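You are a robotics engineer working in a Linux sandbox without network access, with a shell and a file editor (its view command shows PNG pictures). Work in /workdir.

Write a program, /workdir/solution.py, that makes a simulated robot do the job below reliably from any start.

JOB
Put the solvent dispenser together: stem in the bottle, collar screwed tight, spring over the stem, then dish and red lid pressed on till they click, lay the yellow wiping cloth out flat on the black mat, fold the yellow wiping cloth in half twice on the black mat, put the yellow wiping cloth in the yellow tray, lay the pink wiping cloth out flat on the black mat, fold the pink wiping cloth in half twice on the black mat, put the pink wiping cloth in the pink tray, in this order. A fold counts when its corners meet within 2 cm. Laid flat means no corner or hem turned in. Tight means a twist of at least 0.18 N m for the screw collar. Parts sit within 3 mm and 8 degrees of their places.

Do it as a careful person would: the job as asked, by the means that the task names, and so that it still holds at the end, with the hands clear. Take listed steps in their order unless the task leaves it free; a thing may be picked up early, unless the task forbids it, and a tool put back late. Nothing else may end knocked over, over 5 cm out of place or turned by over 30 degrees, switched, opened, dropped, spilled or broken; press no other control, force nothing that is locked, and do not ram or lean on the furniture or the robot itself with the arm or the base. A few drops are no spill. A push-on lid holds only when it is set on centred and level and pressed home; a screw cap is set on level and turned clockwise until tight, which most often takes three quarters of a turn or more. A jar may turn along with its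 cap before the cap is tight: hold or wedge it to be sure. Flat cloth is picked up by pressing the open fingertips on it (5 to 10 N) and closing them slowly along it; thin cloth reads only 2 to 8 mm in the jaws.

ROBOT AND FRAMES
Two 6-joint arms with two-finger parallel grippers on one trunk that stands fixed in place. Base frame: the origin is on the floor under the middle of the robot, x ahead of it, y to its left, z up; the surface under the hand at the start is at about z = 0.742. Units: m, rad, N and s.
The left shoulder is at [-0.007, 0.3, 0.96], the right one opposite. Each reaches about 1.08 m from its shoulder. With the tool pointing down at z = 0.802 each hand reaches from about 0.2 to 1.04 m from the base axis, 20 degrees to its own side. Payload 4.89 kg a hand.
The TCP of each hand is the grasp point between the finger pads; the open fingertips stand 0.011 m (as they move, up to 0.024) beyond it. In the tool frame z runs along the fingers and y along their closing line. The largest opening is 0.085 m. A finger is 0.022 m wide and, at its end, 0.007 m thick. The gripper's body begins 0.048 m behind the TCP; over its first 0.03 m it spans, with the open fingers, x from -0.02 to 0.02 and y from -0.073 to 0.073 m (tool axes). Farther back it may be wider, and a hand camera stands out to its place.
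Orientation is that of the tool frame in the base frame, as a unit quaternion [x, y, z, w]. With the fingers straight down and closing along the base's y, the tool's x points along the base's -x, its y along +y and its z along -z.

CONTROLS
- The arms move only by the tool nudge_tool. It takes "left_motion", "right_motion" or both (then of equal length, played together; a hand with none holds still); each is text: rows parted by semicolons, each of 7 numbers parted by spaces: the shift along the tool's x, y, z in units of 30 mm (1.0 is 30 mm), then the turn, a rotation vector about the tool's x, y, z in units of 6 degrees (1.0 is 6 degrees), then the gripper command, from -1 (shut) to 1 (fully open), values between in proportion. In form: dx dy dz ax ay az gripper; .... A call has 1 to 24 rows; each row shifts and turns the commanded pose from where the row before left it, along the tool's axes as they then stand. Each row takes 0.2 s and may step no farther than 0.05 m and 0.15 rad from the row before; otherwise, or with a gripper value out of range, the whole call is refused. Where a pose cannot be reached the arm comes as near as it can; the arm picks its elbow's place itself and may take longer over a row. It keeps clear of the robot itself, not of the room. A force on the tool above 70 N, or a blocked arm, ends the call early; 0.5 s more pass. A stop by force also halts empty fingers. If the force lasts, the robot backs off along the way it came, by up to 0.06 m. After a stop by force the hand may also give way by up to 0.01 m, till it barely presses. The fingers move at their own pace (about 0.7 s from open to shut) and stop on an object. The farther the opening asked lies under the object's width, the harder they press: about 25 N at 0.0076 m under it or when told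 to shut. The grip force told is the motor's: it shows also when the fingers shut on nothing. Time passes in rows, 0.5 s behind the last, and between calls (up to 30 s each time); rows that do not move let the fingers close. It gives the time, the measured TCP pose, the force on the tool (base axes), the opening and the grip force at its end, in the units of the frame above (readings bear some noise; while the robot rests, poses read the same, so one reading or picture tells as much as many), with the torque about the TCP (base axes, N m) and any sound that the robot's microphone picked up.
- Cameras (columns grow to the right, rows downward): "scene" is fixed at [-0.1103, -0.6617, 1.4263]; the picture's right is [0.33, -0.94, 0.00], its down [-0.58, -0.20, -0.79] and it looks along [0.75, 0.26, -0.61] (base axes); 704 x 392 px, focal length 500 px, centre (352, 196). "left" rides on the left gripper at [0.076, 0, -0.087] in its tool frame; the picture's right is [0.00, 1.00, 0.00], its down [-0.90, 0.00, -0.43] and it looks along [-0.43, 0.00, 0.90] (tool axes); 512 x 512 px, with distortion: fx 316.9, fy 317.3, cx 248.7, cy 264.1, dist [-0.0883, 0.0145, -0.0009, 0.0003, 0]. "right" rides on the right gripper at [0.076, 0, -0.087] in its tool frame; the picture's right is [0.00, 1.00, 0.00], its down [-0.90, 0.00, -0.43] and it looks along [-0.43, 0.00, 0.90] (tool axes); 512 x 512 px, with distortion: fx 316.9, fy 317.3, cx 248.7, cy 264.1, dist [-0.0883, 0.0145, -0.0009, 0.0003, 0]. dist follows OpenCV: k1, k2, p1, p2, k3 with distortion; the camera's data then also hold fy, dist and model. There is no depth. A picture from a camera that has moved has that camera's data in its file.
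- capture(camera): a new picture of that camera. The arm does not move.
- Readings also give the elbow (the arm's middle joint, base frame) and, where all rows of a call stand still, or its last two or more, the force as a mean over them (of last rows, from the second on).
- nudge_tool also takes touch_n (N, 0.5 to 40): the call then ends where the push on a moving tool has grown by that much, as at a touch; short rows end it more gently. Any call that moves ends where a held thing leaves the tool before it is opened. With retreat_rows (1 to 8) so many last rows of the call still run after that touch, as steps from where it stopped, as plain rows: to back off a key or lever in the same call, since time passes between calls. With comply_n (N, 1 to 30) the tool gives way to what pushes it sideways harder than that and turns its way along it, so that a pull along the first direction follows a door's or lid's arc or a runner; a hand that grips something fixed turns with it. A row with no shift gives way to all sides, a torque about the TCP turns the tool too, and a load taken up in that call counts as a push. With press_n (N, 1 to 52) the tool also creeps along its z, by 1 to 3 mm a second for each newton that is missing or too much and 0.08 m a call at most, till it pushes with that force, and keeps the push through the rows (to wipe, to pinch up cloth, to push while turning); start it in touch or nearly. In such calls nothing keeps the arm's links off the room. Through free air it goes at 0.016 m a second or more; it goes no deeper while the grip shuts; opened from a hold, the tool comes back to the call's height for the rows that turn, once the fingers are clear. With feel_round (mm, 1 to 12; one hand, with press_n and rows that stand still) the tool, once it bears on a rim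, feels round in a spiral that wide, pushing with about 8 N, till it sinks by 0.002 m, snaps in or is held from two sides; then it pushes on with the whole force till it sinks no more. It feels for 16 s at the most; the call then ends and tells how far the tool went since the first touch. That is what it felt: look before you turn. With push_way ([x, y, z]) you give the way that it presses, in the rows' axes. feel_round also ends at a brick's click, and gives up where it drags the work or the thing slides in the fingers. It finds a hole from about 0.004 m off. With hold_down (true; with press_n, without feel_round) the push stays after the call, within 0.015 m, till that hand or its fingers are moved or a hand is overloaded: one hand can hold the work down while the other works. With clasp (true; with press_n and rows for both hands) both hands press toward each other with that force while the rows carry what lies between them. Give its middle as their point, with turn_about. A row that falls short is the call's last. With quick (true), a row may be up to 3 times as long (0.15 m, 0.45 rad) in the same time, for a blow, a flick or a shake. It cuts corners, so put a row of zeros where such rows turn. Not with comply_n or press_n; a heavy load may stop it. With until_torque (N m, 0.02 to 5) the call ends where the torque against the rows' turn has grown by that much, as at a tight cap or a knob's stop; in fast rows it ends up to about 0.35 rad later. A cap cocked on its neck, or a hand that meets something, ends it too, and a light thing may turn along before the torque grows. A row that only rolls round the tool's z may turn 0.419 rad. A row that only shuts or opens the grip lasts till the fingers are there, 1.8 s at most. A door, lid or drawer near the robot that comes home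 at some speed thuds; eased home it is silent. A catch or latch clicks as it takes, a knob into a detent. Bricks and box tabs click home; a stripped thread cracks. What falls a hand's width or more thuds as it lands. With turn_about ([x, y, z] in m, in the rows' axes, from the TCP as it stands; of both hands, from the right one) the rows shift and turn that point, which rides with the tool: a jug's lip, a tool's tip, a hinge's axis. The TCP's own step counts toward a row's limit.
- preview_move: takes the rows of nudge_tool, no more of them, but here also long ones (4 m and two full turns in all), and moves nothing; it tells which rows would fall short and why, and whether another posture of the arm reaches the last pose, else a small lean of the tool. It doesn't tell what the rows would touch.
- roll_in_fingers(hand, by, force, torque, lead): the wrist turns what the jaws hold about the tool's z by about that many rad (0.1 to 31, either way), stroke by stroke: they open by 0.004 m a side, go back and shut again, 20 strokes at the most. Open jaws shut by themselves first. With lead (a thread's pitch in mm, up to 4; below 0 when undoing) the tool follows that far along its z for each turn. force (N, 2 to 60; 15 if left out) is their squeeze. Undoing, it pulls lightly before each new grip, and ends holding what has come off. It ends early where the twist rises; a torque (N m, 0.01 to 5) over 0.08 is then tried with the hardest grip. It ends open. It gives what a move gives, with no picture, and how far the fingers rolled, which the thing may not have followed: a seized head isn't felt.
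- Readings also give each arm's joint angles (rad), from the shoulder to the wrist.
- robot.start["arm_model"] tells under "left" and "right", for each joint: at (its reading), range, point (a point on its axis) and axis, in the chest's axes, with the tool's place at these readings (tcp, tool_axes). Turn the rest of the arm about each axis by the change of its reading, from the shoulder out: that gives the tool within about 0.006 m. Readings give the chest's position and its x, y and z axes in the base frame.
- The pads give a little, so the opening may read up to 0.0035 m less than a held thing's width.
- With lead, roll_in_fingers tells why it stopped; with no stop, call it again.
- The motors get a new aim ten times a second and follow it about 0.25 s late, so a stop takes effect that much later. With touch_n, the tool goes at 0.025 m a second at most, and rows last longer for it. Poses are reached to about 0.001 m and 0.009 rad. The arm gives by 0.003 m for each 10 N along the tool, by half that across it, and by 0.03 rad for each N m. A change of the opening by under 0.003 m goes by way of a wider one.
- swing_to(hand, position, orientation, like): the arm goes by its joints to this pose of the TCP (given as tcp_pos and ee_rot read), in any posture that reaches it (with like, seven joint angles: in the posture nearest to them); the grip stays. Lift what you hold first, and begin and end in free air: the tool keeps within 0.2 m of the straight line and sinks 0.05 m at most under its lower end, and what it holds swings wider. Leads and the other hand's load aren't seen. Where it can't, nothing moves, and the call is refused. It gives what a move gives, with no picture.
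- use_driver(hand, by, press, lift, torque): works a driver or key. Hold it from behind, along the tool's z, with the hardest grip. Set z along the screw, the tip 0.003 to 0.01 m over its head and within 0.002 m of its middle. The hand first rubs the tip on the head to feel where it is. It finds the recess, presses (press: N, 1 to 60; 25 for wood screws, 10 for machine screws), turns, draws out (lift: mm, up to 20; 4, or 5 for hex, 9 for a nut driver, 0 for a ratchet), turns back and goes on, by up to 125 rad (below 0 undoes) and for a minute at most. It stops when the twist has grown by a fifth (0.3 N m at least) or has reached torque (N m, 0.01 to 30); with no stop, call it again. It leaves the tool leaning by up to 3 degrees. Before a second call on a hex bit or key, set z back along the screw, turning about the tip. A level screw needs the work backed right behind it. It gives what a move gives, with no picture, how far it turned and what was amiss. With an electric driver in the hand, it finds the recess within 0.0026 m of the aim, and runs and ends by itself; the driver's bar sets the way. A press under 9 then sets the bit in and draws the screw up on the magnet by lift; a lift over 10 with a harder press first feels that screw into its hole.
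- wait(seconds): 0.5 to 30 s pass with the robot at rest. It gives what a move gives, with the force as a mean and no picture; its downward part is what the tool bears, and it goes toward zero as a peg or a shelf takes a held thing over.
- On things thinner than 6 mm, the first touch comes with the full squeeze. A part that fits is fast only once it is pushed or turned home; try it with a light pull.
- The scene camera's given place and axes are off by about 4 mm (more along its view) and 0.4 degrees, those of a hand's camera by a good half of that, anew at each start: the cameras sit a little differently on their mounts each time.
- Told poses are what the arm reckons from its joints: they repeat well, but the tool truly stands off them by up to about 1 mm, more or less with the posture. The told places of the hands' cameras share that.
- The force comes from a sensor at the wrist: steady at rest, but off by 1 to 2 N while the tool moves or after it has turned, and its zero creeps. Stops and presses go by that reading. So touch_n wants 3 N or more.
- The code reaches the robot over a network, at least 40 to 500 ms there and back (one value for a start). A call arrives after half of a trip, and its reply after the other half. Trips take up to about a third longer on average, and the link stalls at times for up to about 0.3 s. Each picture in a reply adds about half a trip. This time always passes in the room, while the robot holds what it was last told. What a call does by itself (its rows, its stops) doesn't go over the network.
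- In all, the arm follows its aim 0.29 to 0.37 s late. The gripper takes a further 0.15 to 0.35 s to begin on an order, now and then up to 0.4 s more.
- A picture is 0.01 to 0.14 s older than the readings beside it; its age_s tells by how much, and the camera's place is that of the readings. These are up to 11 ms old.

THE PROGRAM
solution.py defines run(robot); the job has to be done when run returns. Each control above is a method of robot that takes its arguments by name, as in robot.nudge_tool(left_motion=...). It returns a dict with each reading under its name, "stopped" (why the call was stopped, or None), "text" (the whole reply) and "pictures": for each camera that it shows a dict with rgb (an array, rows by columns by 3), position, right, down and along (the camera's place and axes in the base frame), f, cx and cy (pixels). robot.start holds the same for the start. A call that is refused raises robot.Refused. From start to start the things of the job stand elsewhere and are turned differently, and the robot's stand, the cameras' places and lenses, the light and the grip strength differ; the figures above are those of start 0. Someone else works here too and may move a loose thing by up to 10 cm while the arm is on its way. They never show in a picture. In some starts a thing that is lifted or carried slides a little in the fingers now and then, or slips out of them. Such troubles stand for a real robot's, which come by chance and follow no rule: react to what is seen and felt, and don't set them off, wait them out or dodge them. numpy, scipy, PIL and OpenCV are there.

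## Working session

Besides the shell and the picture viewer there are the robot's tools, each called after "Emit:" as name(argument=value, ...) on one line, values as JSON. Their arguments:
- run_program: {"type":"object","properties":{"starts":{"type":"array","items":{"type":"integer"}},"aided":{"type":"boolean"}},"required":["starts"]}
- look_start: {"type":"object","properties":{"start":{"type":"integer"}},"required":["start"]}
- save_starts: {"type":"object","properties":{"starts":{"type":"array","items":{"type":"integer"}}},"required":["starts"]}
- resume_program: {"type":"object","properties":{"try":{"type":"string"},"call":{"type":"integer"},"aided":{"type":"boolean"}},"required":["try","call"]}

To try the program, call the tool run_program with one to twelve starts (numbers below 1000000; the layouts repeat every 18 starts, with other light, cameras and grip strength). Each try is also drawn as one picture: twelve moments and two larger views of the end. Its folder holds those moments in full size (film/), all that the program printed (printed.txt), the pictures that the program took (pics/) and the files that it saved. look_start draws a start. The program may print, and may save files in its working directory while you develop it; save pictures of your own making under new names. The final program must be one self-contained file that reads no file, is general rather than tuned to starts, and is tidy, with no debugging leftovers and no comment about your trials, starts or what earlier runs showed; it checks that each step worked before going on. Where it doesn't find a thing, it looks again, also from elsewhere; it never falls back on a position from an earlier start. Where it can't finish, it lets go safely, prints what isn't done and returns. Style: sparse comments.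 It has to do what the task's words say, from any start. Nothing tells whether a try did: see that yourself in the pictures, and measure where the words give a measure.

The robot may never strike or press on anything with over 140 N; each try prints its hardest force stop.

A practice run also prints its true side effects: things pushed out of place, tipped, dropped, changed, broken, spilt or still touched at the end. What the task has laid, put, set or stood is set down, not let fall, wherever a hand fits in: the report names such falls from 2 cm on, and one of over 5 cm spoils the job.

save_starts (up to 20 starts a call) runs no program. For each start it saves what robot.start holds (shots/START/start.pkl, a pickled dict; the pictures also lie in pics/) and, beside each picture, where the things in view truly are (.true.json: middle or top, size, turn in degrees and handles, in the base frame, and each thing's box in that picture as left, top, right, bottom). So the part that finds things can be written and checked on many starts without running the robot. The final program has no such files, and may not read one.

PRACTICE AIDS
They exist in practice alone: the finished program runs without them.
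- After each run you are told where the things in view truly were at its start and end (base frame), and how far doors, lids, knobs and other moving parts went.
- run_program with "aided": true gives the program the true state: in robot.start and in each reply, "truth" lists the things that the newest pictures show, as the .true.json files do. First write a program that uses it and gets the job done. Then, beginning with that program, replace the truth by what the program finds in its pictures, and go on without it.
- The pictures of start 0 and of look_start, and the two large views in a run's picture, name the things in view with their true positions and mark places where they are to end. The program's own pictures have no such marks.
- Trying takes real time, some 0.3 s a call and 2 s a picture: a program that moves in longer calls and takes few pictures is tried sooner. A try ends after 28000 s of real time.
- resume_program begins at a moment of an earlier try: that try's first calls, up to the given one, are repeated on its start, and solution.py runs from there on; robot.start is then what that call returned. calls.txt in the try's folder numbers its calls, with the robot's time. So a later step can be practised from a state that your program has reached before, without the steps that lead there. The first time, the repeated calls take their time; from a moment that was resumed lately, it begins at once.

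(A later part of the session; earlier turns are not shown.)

```bash
cd /workdir; ls; ls src runs; wc -l src/*.py
```

```text
__pycache__
build.sh
cam.py
lay.py
mont.py
off.py
pics
r.sh
runs
shots
solution.py
src
start0
t2.py
t_see.py
tmp
runs:
002_start0
003_start0
004_start0
005_start0
005_start13
005_start18
005_start31
006_start0
006_start13
006_start18
006_start31
006_start36
006_start49
006_start54
006_start72
007_start0
007_start13
007_start18
007_start31
008_start1
008_start10
008_start11
008_start13
008_start15
008_start2
008_start3
008_start4
008_start5
008_start7
008_start8
008_start9
009_start1
009_start15
009_start4
009_start8
010_start1
011_start8
012_start21
012_start22
012_start23
012_start28
012_start30
012_start33
013_start22

src:
base.py
c0.py
dbg.py
disp.py
rig.py
see.py
x1.py
x2.py
x3.py
x4.py
x5.py
  159 src/base.py
   88 src/c0.py
   78 src/dbg.py
  336 src/disp.py
  109 src/rig.py
  228 src/see.py
   53 src/x1.py
  122 src/x2.py
  109 src/x3.py
   18 src/x4.py
   15 src/x5.py
 1315 total
```

```bash
cd /workdir; cat src/base.py src/rig.py
```

```text
import math

import cv2
import numpy as np
from scipy import ndimage
from scipy.optimize import least_squares
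from scipy.spatial.transform import Rotation

TABLE_Z = 0.740
MAT_Z = 0.742
MAT_SIDE = 0.35
UP = np.array([0.0, 0.0, 1.0])
GAP_MAX = 0.085
GIVE = 0.0003
HANDS = ("left", "right")
FINGER_OUTLINE = ((0, 450), (140, 450), (95, 345), (95, 295), (145, 295), (265, 385), (265, 515), (0, 515))


class Trouble(Exception):
    """A step did not work."""


def vec(*v):
    return np.array(v, float)


def unit(v):
    v = np.asarray(v, float)
    return v / (np.linalg.norm(v) + 1e-12)


def norm(v):
    return float(np.linalg.norm(v))


def at(p, z):
    return vec(p[0], p[1], z)


def heading(a):
    return vec(math.cos(a), math.sin(a), 0.0)


def bearing(v):
    return math.atan2(v[1], v[0])


def wrap(a):
    return (a + math.pi) % (2 * math.pi) - math.pi


def turn(rv):
    return Rotation.from_rotvec(rv).as_matrix()


def rotvec(R):
    return Rotation.from_matrix(R).as_rotvec()


def down(yaw=0.0, pitch=0.0, roll=0.0):
    """Tool orientation: fingers down, the camera looking along yaw; pitch lifts the fingers that way."""
    return turn(UP * yaw) @ turn(vec(0, -pitch, 0)) @ turn(vec(roll, 0, 0)) @ np.diag([-1.0, 1.0, -1.0])


def angles(R):
    """The yaw, pitch and roll from which down() makes R."""
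    M = R @ np.diag([-1.0, 1.0, -1.0])
    return vec(math.atan2(M[1, 0], M[0, 0]), math.asin(np.clip(M[2, 0], -1, 1)), math.atan2(M[2, 1], M[2, 2]))


def tip_length(opening):
    """How far the fingertips stand beyond the TCP."""
    return float(np.interp(opening, (0, 0.02, 0.04, 0.06, 0.085), (0.0237, 0.0237, 0.022, 0.0185, 0.0105)))


def lean(R, toward, angle):
    """R, tipped so that the fingers point by angle toward a level direction."""
    return turn(np.cross(-UP, unit(at(toward, 0))) * angle) @ R


class Kinematics:
    """Forward and inverse kinematics of one arm."""

    def __init__(self, model, chest):
        keep = [i for i, a in enumerate(model["axis"]) if norm(a) > 0.5]
        self.keep = keep
        self.home = np.array(model["at"])[keep]
        self.range = np.array(model["range"])[keep]
        self.point = np.array(model["point"])[keep] + chest
        self.axis = np.array([unit(model["axis"][i]) for i in keep])
        self.tcp = np.array(model["tcp"]) + chest
        self.tool = Rotation.from_matrix(np.array(model["tool_axes"]).T).as_matrix()
        self.spin = -np.sign(self.axis[-1] @ self.tool[:, 2])

    def forward(self, q):
        R, t = np.eye(3), np.zeros(3)
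        points, axes = [], []
        for p, a, d in zip(self.point, self.axis, q - self.home):
            points.append(R @ p + t)
            axes.append(R @ a)
            J = cv2.Rodrigues(a * d)[0]
            t = t + R @ (p - J @ p)
            R = R @ J
        return R @ self.tcp + t, R @ self.tool, np.array(points), np.array(axes)

    def inverse(self, p, R, q):
        """The joint angles for a pose, followed from q; None if they are out of reach or range."""
        q = np.array(q, float)
        for _ in range(60):
            pc, Rc, points, axes = self.forward(q)
            e = np.r_[p - pc, 0.3 * cv2.Rodrigues(R @ Rc.T)[0].ravel()]
            if norm(e) < 3e-4:
                inside = (q > self.range[:, 0] + 0.04) & (q < self.range[:, 1] - 0.04)
                return q if inside.all() else None
            J = np.vstack([np.cross(axes, pc - points).T, 0.3 * axes.T])
            dq = np.linalg.solve(J.T @ J + 1e-4 * np.eye(6), J.T @ e)
            q += dq * min(1.0, 0.35 / np.abs(dq).max())
            q[2] = max(q[2], 0.02)
        return None


class View:
    """One picture with its camera."""

    def __init__(self, data):
        self.rgb = np.ascontiguousarray(data["rgb"])
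        self.K = np.array([[data["f"], 0, data["cx"]], [0, data.get("fy", data["f"]), data["cy"]], [0, 0, 1.0]])
        self.dist = np.array(data.get("dist", np.zeros(5)), float)
        self.pos = np.array(data["position"], float)
        self.R = Rotation.from_matrix(np.array([data["right"], data["down"], data["along"]]).T).as_matrix()
        self.shades = Shades(self.rgb)
        self.free = np.ones(self.rgb.shape[:2], np.float32)
        for side in (1, -1):
            cv2.fillPoly(self.free, [np.array([(252 + side * u, v) for u, v in FINGER_OUTLINE])], 0)

    def project(self, P):
        P = np.asarray(P, float)
        c = (P - self.pos) @ self.R
        z = np.maximum(c[..., 2], 1e-3)
        x, y = np.clip(c[..., 0] / z, -2, 2), np.clip(c[..., 1] / z, -2, 2)
        k1, k2, p1, p2, k3 = self.dist
        r2 = x * x + y * y
        s = 1 + r2 * (k1 + r2 * (k2 + r2 * k3))
        u = x * s + 2 * p1 * x * y + p2 * (r2 + 2 * x * x)
        v = y * s + p1 * (r2 + 2 * y * y) + 2 * p2 * x * y
        return np.stack([self.K[0, 0] * u + self.K[0, 2], self.K[1, 1] * v + self.K[1, 2]], -1)

    def rays(self, uv):
        uv = np.asarray(uv, float)
        n = cv2.undistortPointsIter(uv.reshape(-1, 1, 2), self.K, self.dist, None, None, (3, 15, 1e-8)).reshape(-1, 2)
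        return (np.c_[n, np.ones(len(n))] @ self.R.T).reshape(uv.shape[:-1] + (3,))

    def on_level(self, uv, z):
        r = self.rays(uv)
        return self.pos + r * ((z - self.pos[2]) / np.minimum(r[..., 2:], -1e-6))

    def sample(self, image, P, how=cv2.INTER_LINEAR):
        uv = self.project(P).astype(np.float32)
        return cv2.remap(image, uv[..., 0], uv[..., 1], how)


class Rig:
    """Moves the arms along paths given in the base frame and takes the pictures."""

    def __init__(self, robot):
        self.robot = robot
        self.now = robot.start
        chest = np.array(robot.start["chest position"])
        self.kin = {h: Kinematics(robot.start["arm_model"][h], chest) for h in HANDS}
        self.opening = {h: self.gap(h) for h in HANDS}
        self.bias = {h: np.zeros(3) for h in HANDS}
        self.pushing = {h: 0 for h in HANDS}
        self.seed = {h: self.joints(h) for h in HANDS}
        for h in HANDS:
            middle = self.kin[h].inverse(vec(0.62, 0.25 if h == "left" else -0.35, 0.95), down(), self.seed[h])
            self.seed[h] = self.seed[h] if middle is None else middle

    def pose(self, hand):
        return np.array(self.now[hand + "_tcp_pos"]), Rotation.from_quat(self.now[hand + "_ee_rot"]).as_matrix()

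    def gap(self, hand):
        return self.now[hand + "_finger_gap"]

    def force(self, hand):
        return np.array(self.now[hand + "_ft_force"])

    def joints(self, hand):
        return np.array(self.now[hand + "_joint angles"])[self.kin[hand].keep]

    def call(self, name, **args):
        self.now = getattr(self.robot, name)(**args)
        return self.now

    def look(self, hand):
        self.shot = self.robot.capture(camera=hand)
        view = View(self.shot["pictures"][hand])
        view.pos -= self.pose(hand)[1] @ self.bias[hand]
        return view

    def reaches(self, hand, p, R):
        kin = self.kin[hand]
        yaw, pitch, roll = angles(R)
        q = kin.inverse(p, R, self.seed[hand] + vec(0, 0, 0, 0, 0, kin.spin * yaw))
        return q is not None and q[2] > 0.25

    def leaning(self, hand, p, R):
        """The pose, leant outward as far as the arm needs to reach it."""
        for angle in np.radians(np.arange(0, 60, 3)):
            leant = lean(R, p - self.kin[hand].point[0], angle)
            if self.reaches(hand, p, leant):
                return p, leant
        return p, R

    def rows(self, hand, poses):
        p, R = self.pose(hand)
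        out = []
        for p1, R1, opening in poses:
            grip = np.clip(2 * opening / GAP_MAX - 1, -1, 1)
            row = np.r_[R.T @ (p1 - p) / 0.03, rotvec(R.T @ R1) / math.radians(6), grip]
            out.append(" ".join("%.4f" % v for v in row))
            p, R = p1, R1
        return out

    def play(self, paths, step=0.045, swing=0.135, **options):
        """paths: for each hand, equally many waypoints (position, orientation[, opening]), played together."""
        poses = {h: [] for h in paths}
        last = {h: (self.pose(h)[0], angles(self.pose(h)[1])) for h in paths}
        for marks in zip(*paths.values()):
            goals = {h: (m[0], angles(m[1])) for h, m in zip(paths, marks)}
            count = 1
            for h, (p, e) in goals.items():
                d = np.abs(e - last[h][1])
                count = max(count, math.ceil(norm(p - last[h][0]) / step), math.ceil(math.hypot(d[0] + d[2], d[1]) / swing))
            for h, m in zip(paths, marks):
                (p0, e0), (p1, e1) = last[h], goals[h]
                if len(m) > 2:
                    self.opening[h] = m[2]
                poses[h] += [(p0 + t * (p1 - p0), down(*(e0 + t * (e1 - e0))), self.opening[h])
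                             for t in np.arange(1, count + 1) / count]
            last = goals
        total = len(next(iter(poses.values())))
        size = math.ceil(total / math.ceil(total / 24))
        rows = {h: self.rows(h, poses[h]) for h in paths}
        for i in range(0, total, size):
            self.call("nudge_tool", **{h + "_motion": ";".join(rows[h][i:i + size]) for h in paths}, **options)
            if self.now["stopped"]:
                break
        return self.now["stopped"]

    def move(self, hand, *marks, **options):
        return self.play({hand: marks}, **options)

    def grip(self, hand, opening):
        self.opening[hand] = opening
        self.call("nudge_tool", **{hand + "_motion": "0 0 0 0 0 0 %.4f" % np.clip(2 * opening / GAP_MAX - 1, -1, 1)})
        return self.gap(hand)

    def press(self, hand, force, rows=3, **options):
        p, R = self.pose(hand)
        self.pushing[hand] = force
        return self.move(hand, *[(p, R)] * rows, press_n=force, push_way=[float(v) for v in R.T @ -UP], **options)

    def ease(self, hand):
        """Takes the push of the last press off."""
        p, R = self.pose(hand)
        if self.pushing[hand]:
            self.move(hand, (p + UP * GIVE * self.pushing[hand], R))
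        self.pushing[hand] = 0
```

```bash
cd /workdir; cat src/see.py
```

```text
def ramp(x, lo, hi):
    return np.clip((x - lo) / (hi - lo), 0, 1)


class Shades:
    """How much each pixel of a picture looks like each material, from 0 to 1."""

    def __init__(self, rgb):
        f = cv2.GaussianBlur(rgb.astype(np.float32), (0, 0), 0.7)
        r, g, b = f[..., 0] + 4, f[..., 1] + 4, f[..., 2] + 4
        light = (r + g + b) / 3
        green = (g - np.maximum(r, b)) / light
        upper = np.s_[:290]
        table = (green[upper] > 0.09) & (light[upper] > 70)
        level = np.percentile(light[upper][table], 70) if table.mean() > 0.03 else 2.6 * np.median(light[upper])
        self.light = light / level
        spread = (f.max(-1) - f.min(-1)) / (f.max(-1) + 15)
        plain = ramp(spread, 0.3, 0.2) * ramp((g - (r + b) / 2) / light, 0.15, 0.07)
        self.table = ramp(green, 0.04, 0.1)
        self.metal = plain * ramp(self.light, 0.45, 0.65)
        self.black = plain * ramp(self.light, 0.6, 0.48)
        self.white = plain * ramp(self.light, 0.8, 1.0)
        self.grey = plain * ramp(self.light, 0.9, 0.75) * ramp(self.light, 0.25, 0.35)
        self.deep = -np.log(self.light).astype(np.float32)
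        self.warm = (r - g) / level
        self.red = ramp((r - np.maximum(g, b)) / r, 0.42, 0.6) * ramp(self.light, 0.2, 0.35)
        self.bronze = ramp((g - b) / r, 0.1, 0.3) * ramp(g / r, 0.84, 0.74) * ramp(g / r, 0.35, 0.45)
        self.yellow = ramp((np.minimum(r, g) - b) / r, 0.15, 0.45) * ramp(g / r, 1.15, 1.03)
        self.pink = ramp((r - g) / r, 0.08, 0.22) * ramp((b - g) / r, 0.0, 0.06)


class Plan:
    """A square of a level plane as a map: x runs up, y to the left."""

    def __init__(self, view, centre, half, z, cell):
        n = int(2 * half / cell) + 1
        self.view, self.cell, self.z = view, cell, z
        self.corner = vec(centre[0] + half, centre[1] + half)
        self.P = self.world(np.stack(np.meshgrid(np.arange(n), np.arange(n)), -1))
        self.uv = view.project(self.P).astype(np.float32)
        self.seen = self.of(view.free) > 0.99

    def of(self, image):
        return cv2.remap(image, self.uv[..., 0], self.uv[..., 1], cv2.INTER_LINEAR)

    def world(self, ji):
        ji = np.asarray(ji, float)
        x, y = self.corner[0] - ji[..., 1] * self.cell, self.corner[1] - ji[..., 0] * self.cell
        return np.stack([x, y, np.full(x.shape, self.z)], -1)

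    def pixel(self, p):
        p = np.asarray(p, float)
        return np.stack([self.corner[1] - p[..., 1], self.corner[0] - p[..., 0]], -1) / self.cell

    def ring(self, image, inner, outer):
        """The mean of a map over a ring round each of its points."""
        n = int(outer / self.cell) + 1
        d = np.hypot(*np.ogrid[-n:n + 1, -n:n + 1]) * self.cell
        k = np.clip((outer - d) / self.cell + 0.5, 0, 1)
        if inner:
            k *= np.clip((d - inner) / self.cell + 0.5, 0, 1)
        return cv2.filter2D(image.astype(np.float32), -1, k / k.sum(), borderType=cv2.BORDER_CONSTANT)

    def behind(self, towers):
        """Where upright cylinders (centre, radius, top) hide the plane."""
        mask = np.zeros(self.seen.shape, np.uint8)
        eye = self.view.pos
        for centre, radius, top in towers:
            for z in np.linspace(TABLE_Z, top, 14):
                k = (eye[2] - self.z) / (eye[2] - z)
                j, i = self.pixel(eye + k * (at(centre, z) - eye))
                cv2.circle(mask, (round(j), round(i)), round(k * radius / self.cell), 1, -1)
        return mask > 0

    def best(self, score):
        i, j = np.unravel_index(np.argmax(score), score.shape)
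        return self.P[i, j].copy(), float(score[i, j])


def edge_fit(view, centre, edges, span=0.004):
    """Shifts a centre till circles round it lie on edges: (image, radius, top z, height of the wall, cap)."""
    a = np.arange(60) * math.pi / 30
    out = np.stack([np.cos(a), np.sin(a), 0 * a], -1)
    far = out @ (centre - view.pos) > 0
    for reach in (span, span / 6):
        g = np.linspace(-reach, reach, 17)
        tries = at(centre, 0) + np.stack(np.meshgrid(g, g, [0]), -1).reshape(-1, 1, 3)
        score = 0
        for image, radius, top, wall, cap in edges:
            P = tries + np.where(far, top, top - wall)[:, None] * UP
            step = view.sample(image, P + out * (radius - 0.001)) - view.sample(image, P + out * (radius + 0.001))
            score = score + np.clip(step / cap, -1, 1).mean(1)
        weight = np.exp((score - score.max()) / 0.01)
        centre = at(weight @ tries[:, 0] / weight.sum(), centre[2])
    return centre, float(score.max())


PARTS = {"collar": (0.0195, 0.018), "spring": (0.009, 0.017), "dish": (0.021, 0.019), "lid": (0.0235, 0.016)}
NECK_Z = 0.832
POST_Z = 0.825
STEM_SHAPE = ((-0.057, -0.028, 0.006), (-0.028, -0.026, 0.015), (-0.026, -0.005, 0.0105), (-0.005, 0.005, 0.007),
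              (0.005, 0.057, 0.003))
STEM_SLOPE = math.radians(8)


def find_mat(view):
    plan = Plan(view, view.pos + vec(0.2, 0, 0), 0.45, MAT_Z, 0.002)
    s = view.shades
    dark = ((plan.of(s.light + s.table + s.yellow + s.pink) < 0.62) & plan.seen).astype(np.uint8)
    dark = cv2.morphologyEx(dark, cv2.MORPH_OPEN, np.ones((5, 5)))
    for c in sorted(cv2.findContours(dark, cv2.RETR_LIST, cv2.CHAIN_APPROX_NONE)[0], key=cv2.contourArea)[::-1][:5]:
        filled = cv2.drawContours(np.zeros_like(dark), [c], 0, 1, -1)
        filled = cv2.morphologyEx(filled, cv2.MORPH_OPEN, np.ones((41, 41)))
        if filled.any():
            middle, size, _ = cv2.minAreaRect(cv2.findNonZero(filled))
            if all(abs(side * plan.cell - MAT_SIDE) < 0.03 for side in size):
                return plan.world(middle)
    return None


def find_bottle(view, near, half):
    plan = Plan(view, near, half, NECK_Z - 0.004, 0.001)
    s = view.shades
    white = plan.of(s.white) * plan.seen
    deep = plan.of(np.clip(s.deep, -0.3, 0.9))
    score = plan.ring(white, 0.0115, 0.02) * np.clip(plan.ring(deep, 0, 0.007) - plan.ring(deep, 0.0115, 0.015), 0, 0.6) / 0.6
    return plan.best(score)


def find_white(view, near, half):
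    """Roughly where the bottle stands, whatever is on it."""
    plan = Plan(view, near, half + 0.04, 0.8, 0.002)
    white = plan.of(view.shades.metal) * plan.seen
    filled = np.maximum(white, 0.7 * plan.of(1 - view.shades.table) * plan.seen)
    return plan.best(plan.ring(white, 0.02, 0.028) + plan.ring(filled, 0, 0.02) - 1.5 * plan.ring(white, 0.04, 0.05))


def top_edges(view, fitted):
    """The circles by which the bottle is measured when these parts are on it."""
    s = view.shades
    if "lid" in fitted:
        return [(s.warm, 0.0235, 0.881, 0.016, 0.5)]
    if "dish" in fitted:
        return [(s.metal, 0.021, 0.8775, 0, 0.7)]
    if "collar" in fitted:
        return [(-s.light, 0.0195, 0.841, 0.018, 0.35)]
    if "stem" in fitted:
        return [(1 - s.table, 0.028, 0.813, 0.07, 0.8)]
    return [(-s.light, 0.011, NECK_Z, 0, 0.3)]


def find_post(view, near, half):
    plan = Plan(view, near, half, POST_Z, 0.001)
    s = view.shades
    deep = plan.of(np.clip(s.deep, 0, 2))
    hole = np.clip(plan.ring(deep, 0, 0.009) - plan.ring(deep, 0.012, 0.0145), 0, 0.6) / 0.6
    free = np.clip(2 * plan.ring(plan.of(s.table), 0.017, 0.021), 0, 1)
    return plan.best(plan.ring(plan.of(s.grey) * plan.seen, 0.0115, 0.0145) * hole * free)


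def find_part(view, name, near, half, towers, floor=MAT_Z - 0.001):
    """The likeliest place of a round part, and how well it fits."""
    radius, height = PARTS[name]
    s = view.shades
    plan = Plan(view, near, half + 0.03, floor + height * (0.55 if name in ("spring", "lid") else 0.95), 0.001)
    seen = plan.seen & ~plan.behind(towers)
    image = plan.of({"collar": s.black, "spring": s.bronze, "dish": s.metal, "lid": s.red}[name])
    inside = plan.ring(image * seen, 0.008 if name == "collar" else radius * 0.5 * (name == "spring"), radius - 0.001)
    outside = plan.ring(image * plan.seen, radius + 0.005, radius + 0.010)
    score = inside - outside
    if name == "collar":
        deep = plan.of(np.clip(s.deep, 0.7, 3))
        hole = plan.ring(deep, 0, 0.005) - plan.ring(deep, 0.008, 0.016)
        score = ramp(inside, 0.6, 0.95) * np.maximum(np.tanh((hole - 0.1) / 0.4), ramp(score, 0.5, 0.9))
    if name == "spring":
        score = 1.4 * inside - 2 * outside - 2 * plan.ring(plan.of(s.yellow), 0.015, 0.022)
    if name == "dish":
        score = inside * (1 - 1.5 * outside)
    return plan.best(score * (np.abs(plan.P - near)[..., :2].max(-1) <= half))


def refine_part(view, name, centre, floor):
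    radius, height = PARTS[name]
    s, top = view.shades, floor + height
    edges = {"collar": [(s.deep, 0.0065, top, 0, 0.7), (1 - s.table, radius, top, height, 1)],
             "spring": [(s.warm, radius, top, height, 0.3)],
             "dish": [(s.metal, radius, top, 0, 1)],
             "lid": [(s.warm, radius, top, height, 0.6)]}[name]
    return edge_fit(view, centre, edges, 0.006)


def stem_marks():
    """Points (along, across) inside the stem's outline and beside it, with their weights."""
    inside, outside = [], []
    for a, b, r in STEM_SHAPE:
        for s in np.arange(a + 0.001, b, 0.002):
            inside += [(s, k * (r - 0.0015)) for k in (-1, 0, 1)]
            outside += [(s, k * (r + 0.003)) for k in (-1, 1)]
    outside += [(e, k * 0.002) for e in (-0.060, -0.061, -0.062, 0.060, 0.061, 0.062) for k in (-1, 1)]
    return np.array(inside + outside), np.r_[[1 / len(inside)] * len(inside), [-1.2 / len(outside)] * len(outside)]


def find_stem(view, near, half, towers):
    """The middle of the lying stem, the bearing of its tip, and how well it fits."""
    plan = Plan(view, near, half + 0.06, 0.752, 0.002)
    shade = view.shades.metal * (0.6 + 0.4 * view.shades.white)
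    image = plan.of(cv2.GaussianBlur(shade, (0, 0), 0.7)) * (plan.seen & ~plan.behind(towers))
    marks, weights = stem_marks()
    found = []
    for a in np.radians(np.arange(0, 360, 5)):
        offset = marks[:, :1] * heading(a) + marks[:, 1:] * heading(a + math.pi / 2)
        k = np.zeros((71, 71), np.float32)
        np.add.at(k, tuple(np.round(35 - offset[:, :2] / plan.cell).astype(int).T), weights)
        score = cv2.filter2D(image, -1, k, borderType=cv2.BORDER_CONSTANT)
        found.append(plan.best(score * (np.abs(plan.P - near)[..., :2].max(-1) <= half)) + (a,))
    centre, _, a = max(found, key=lambda f: f[1])
    for reach, sweep in ((0.004, 0.07), (0.0012, 0.02)):
        g = np.linspace(-reach, reach, 9)
        tries = at(centre, 0.752) + np.stack(np.meshgrid(g, g, [0]), -1).reshape(-1, 1, 3)
        found = []
        for b in a + np.linspace(-sweep, sweep, 7):
            axis = heading(b) * math.cos(STEM_SLOPE) - UP * math.sin(STEM_SLOPE)
            score = view.sample(shade, tries + marks[:, :1] * axis + marks[:, 1:] * heading(b + math.pi / 2)) @ weights
            found.append((tries[np.argmax(score), 0], b, float(score.max())))
        centre, a, best = max(found, key=lambda f: f[2])
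    return centre, wrap(a), best
```

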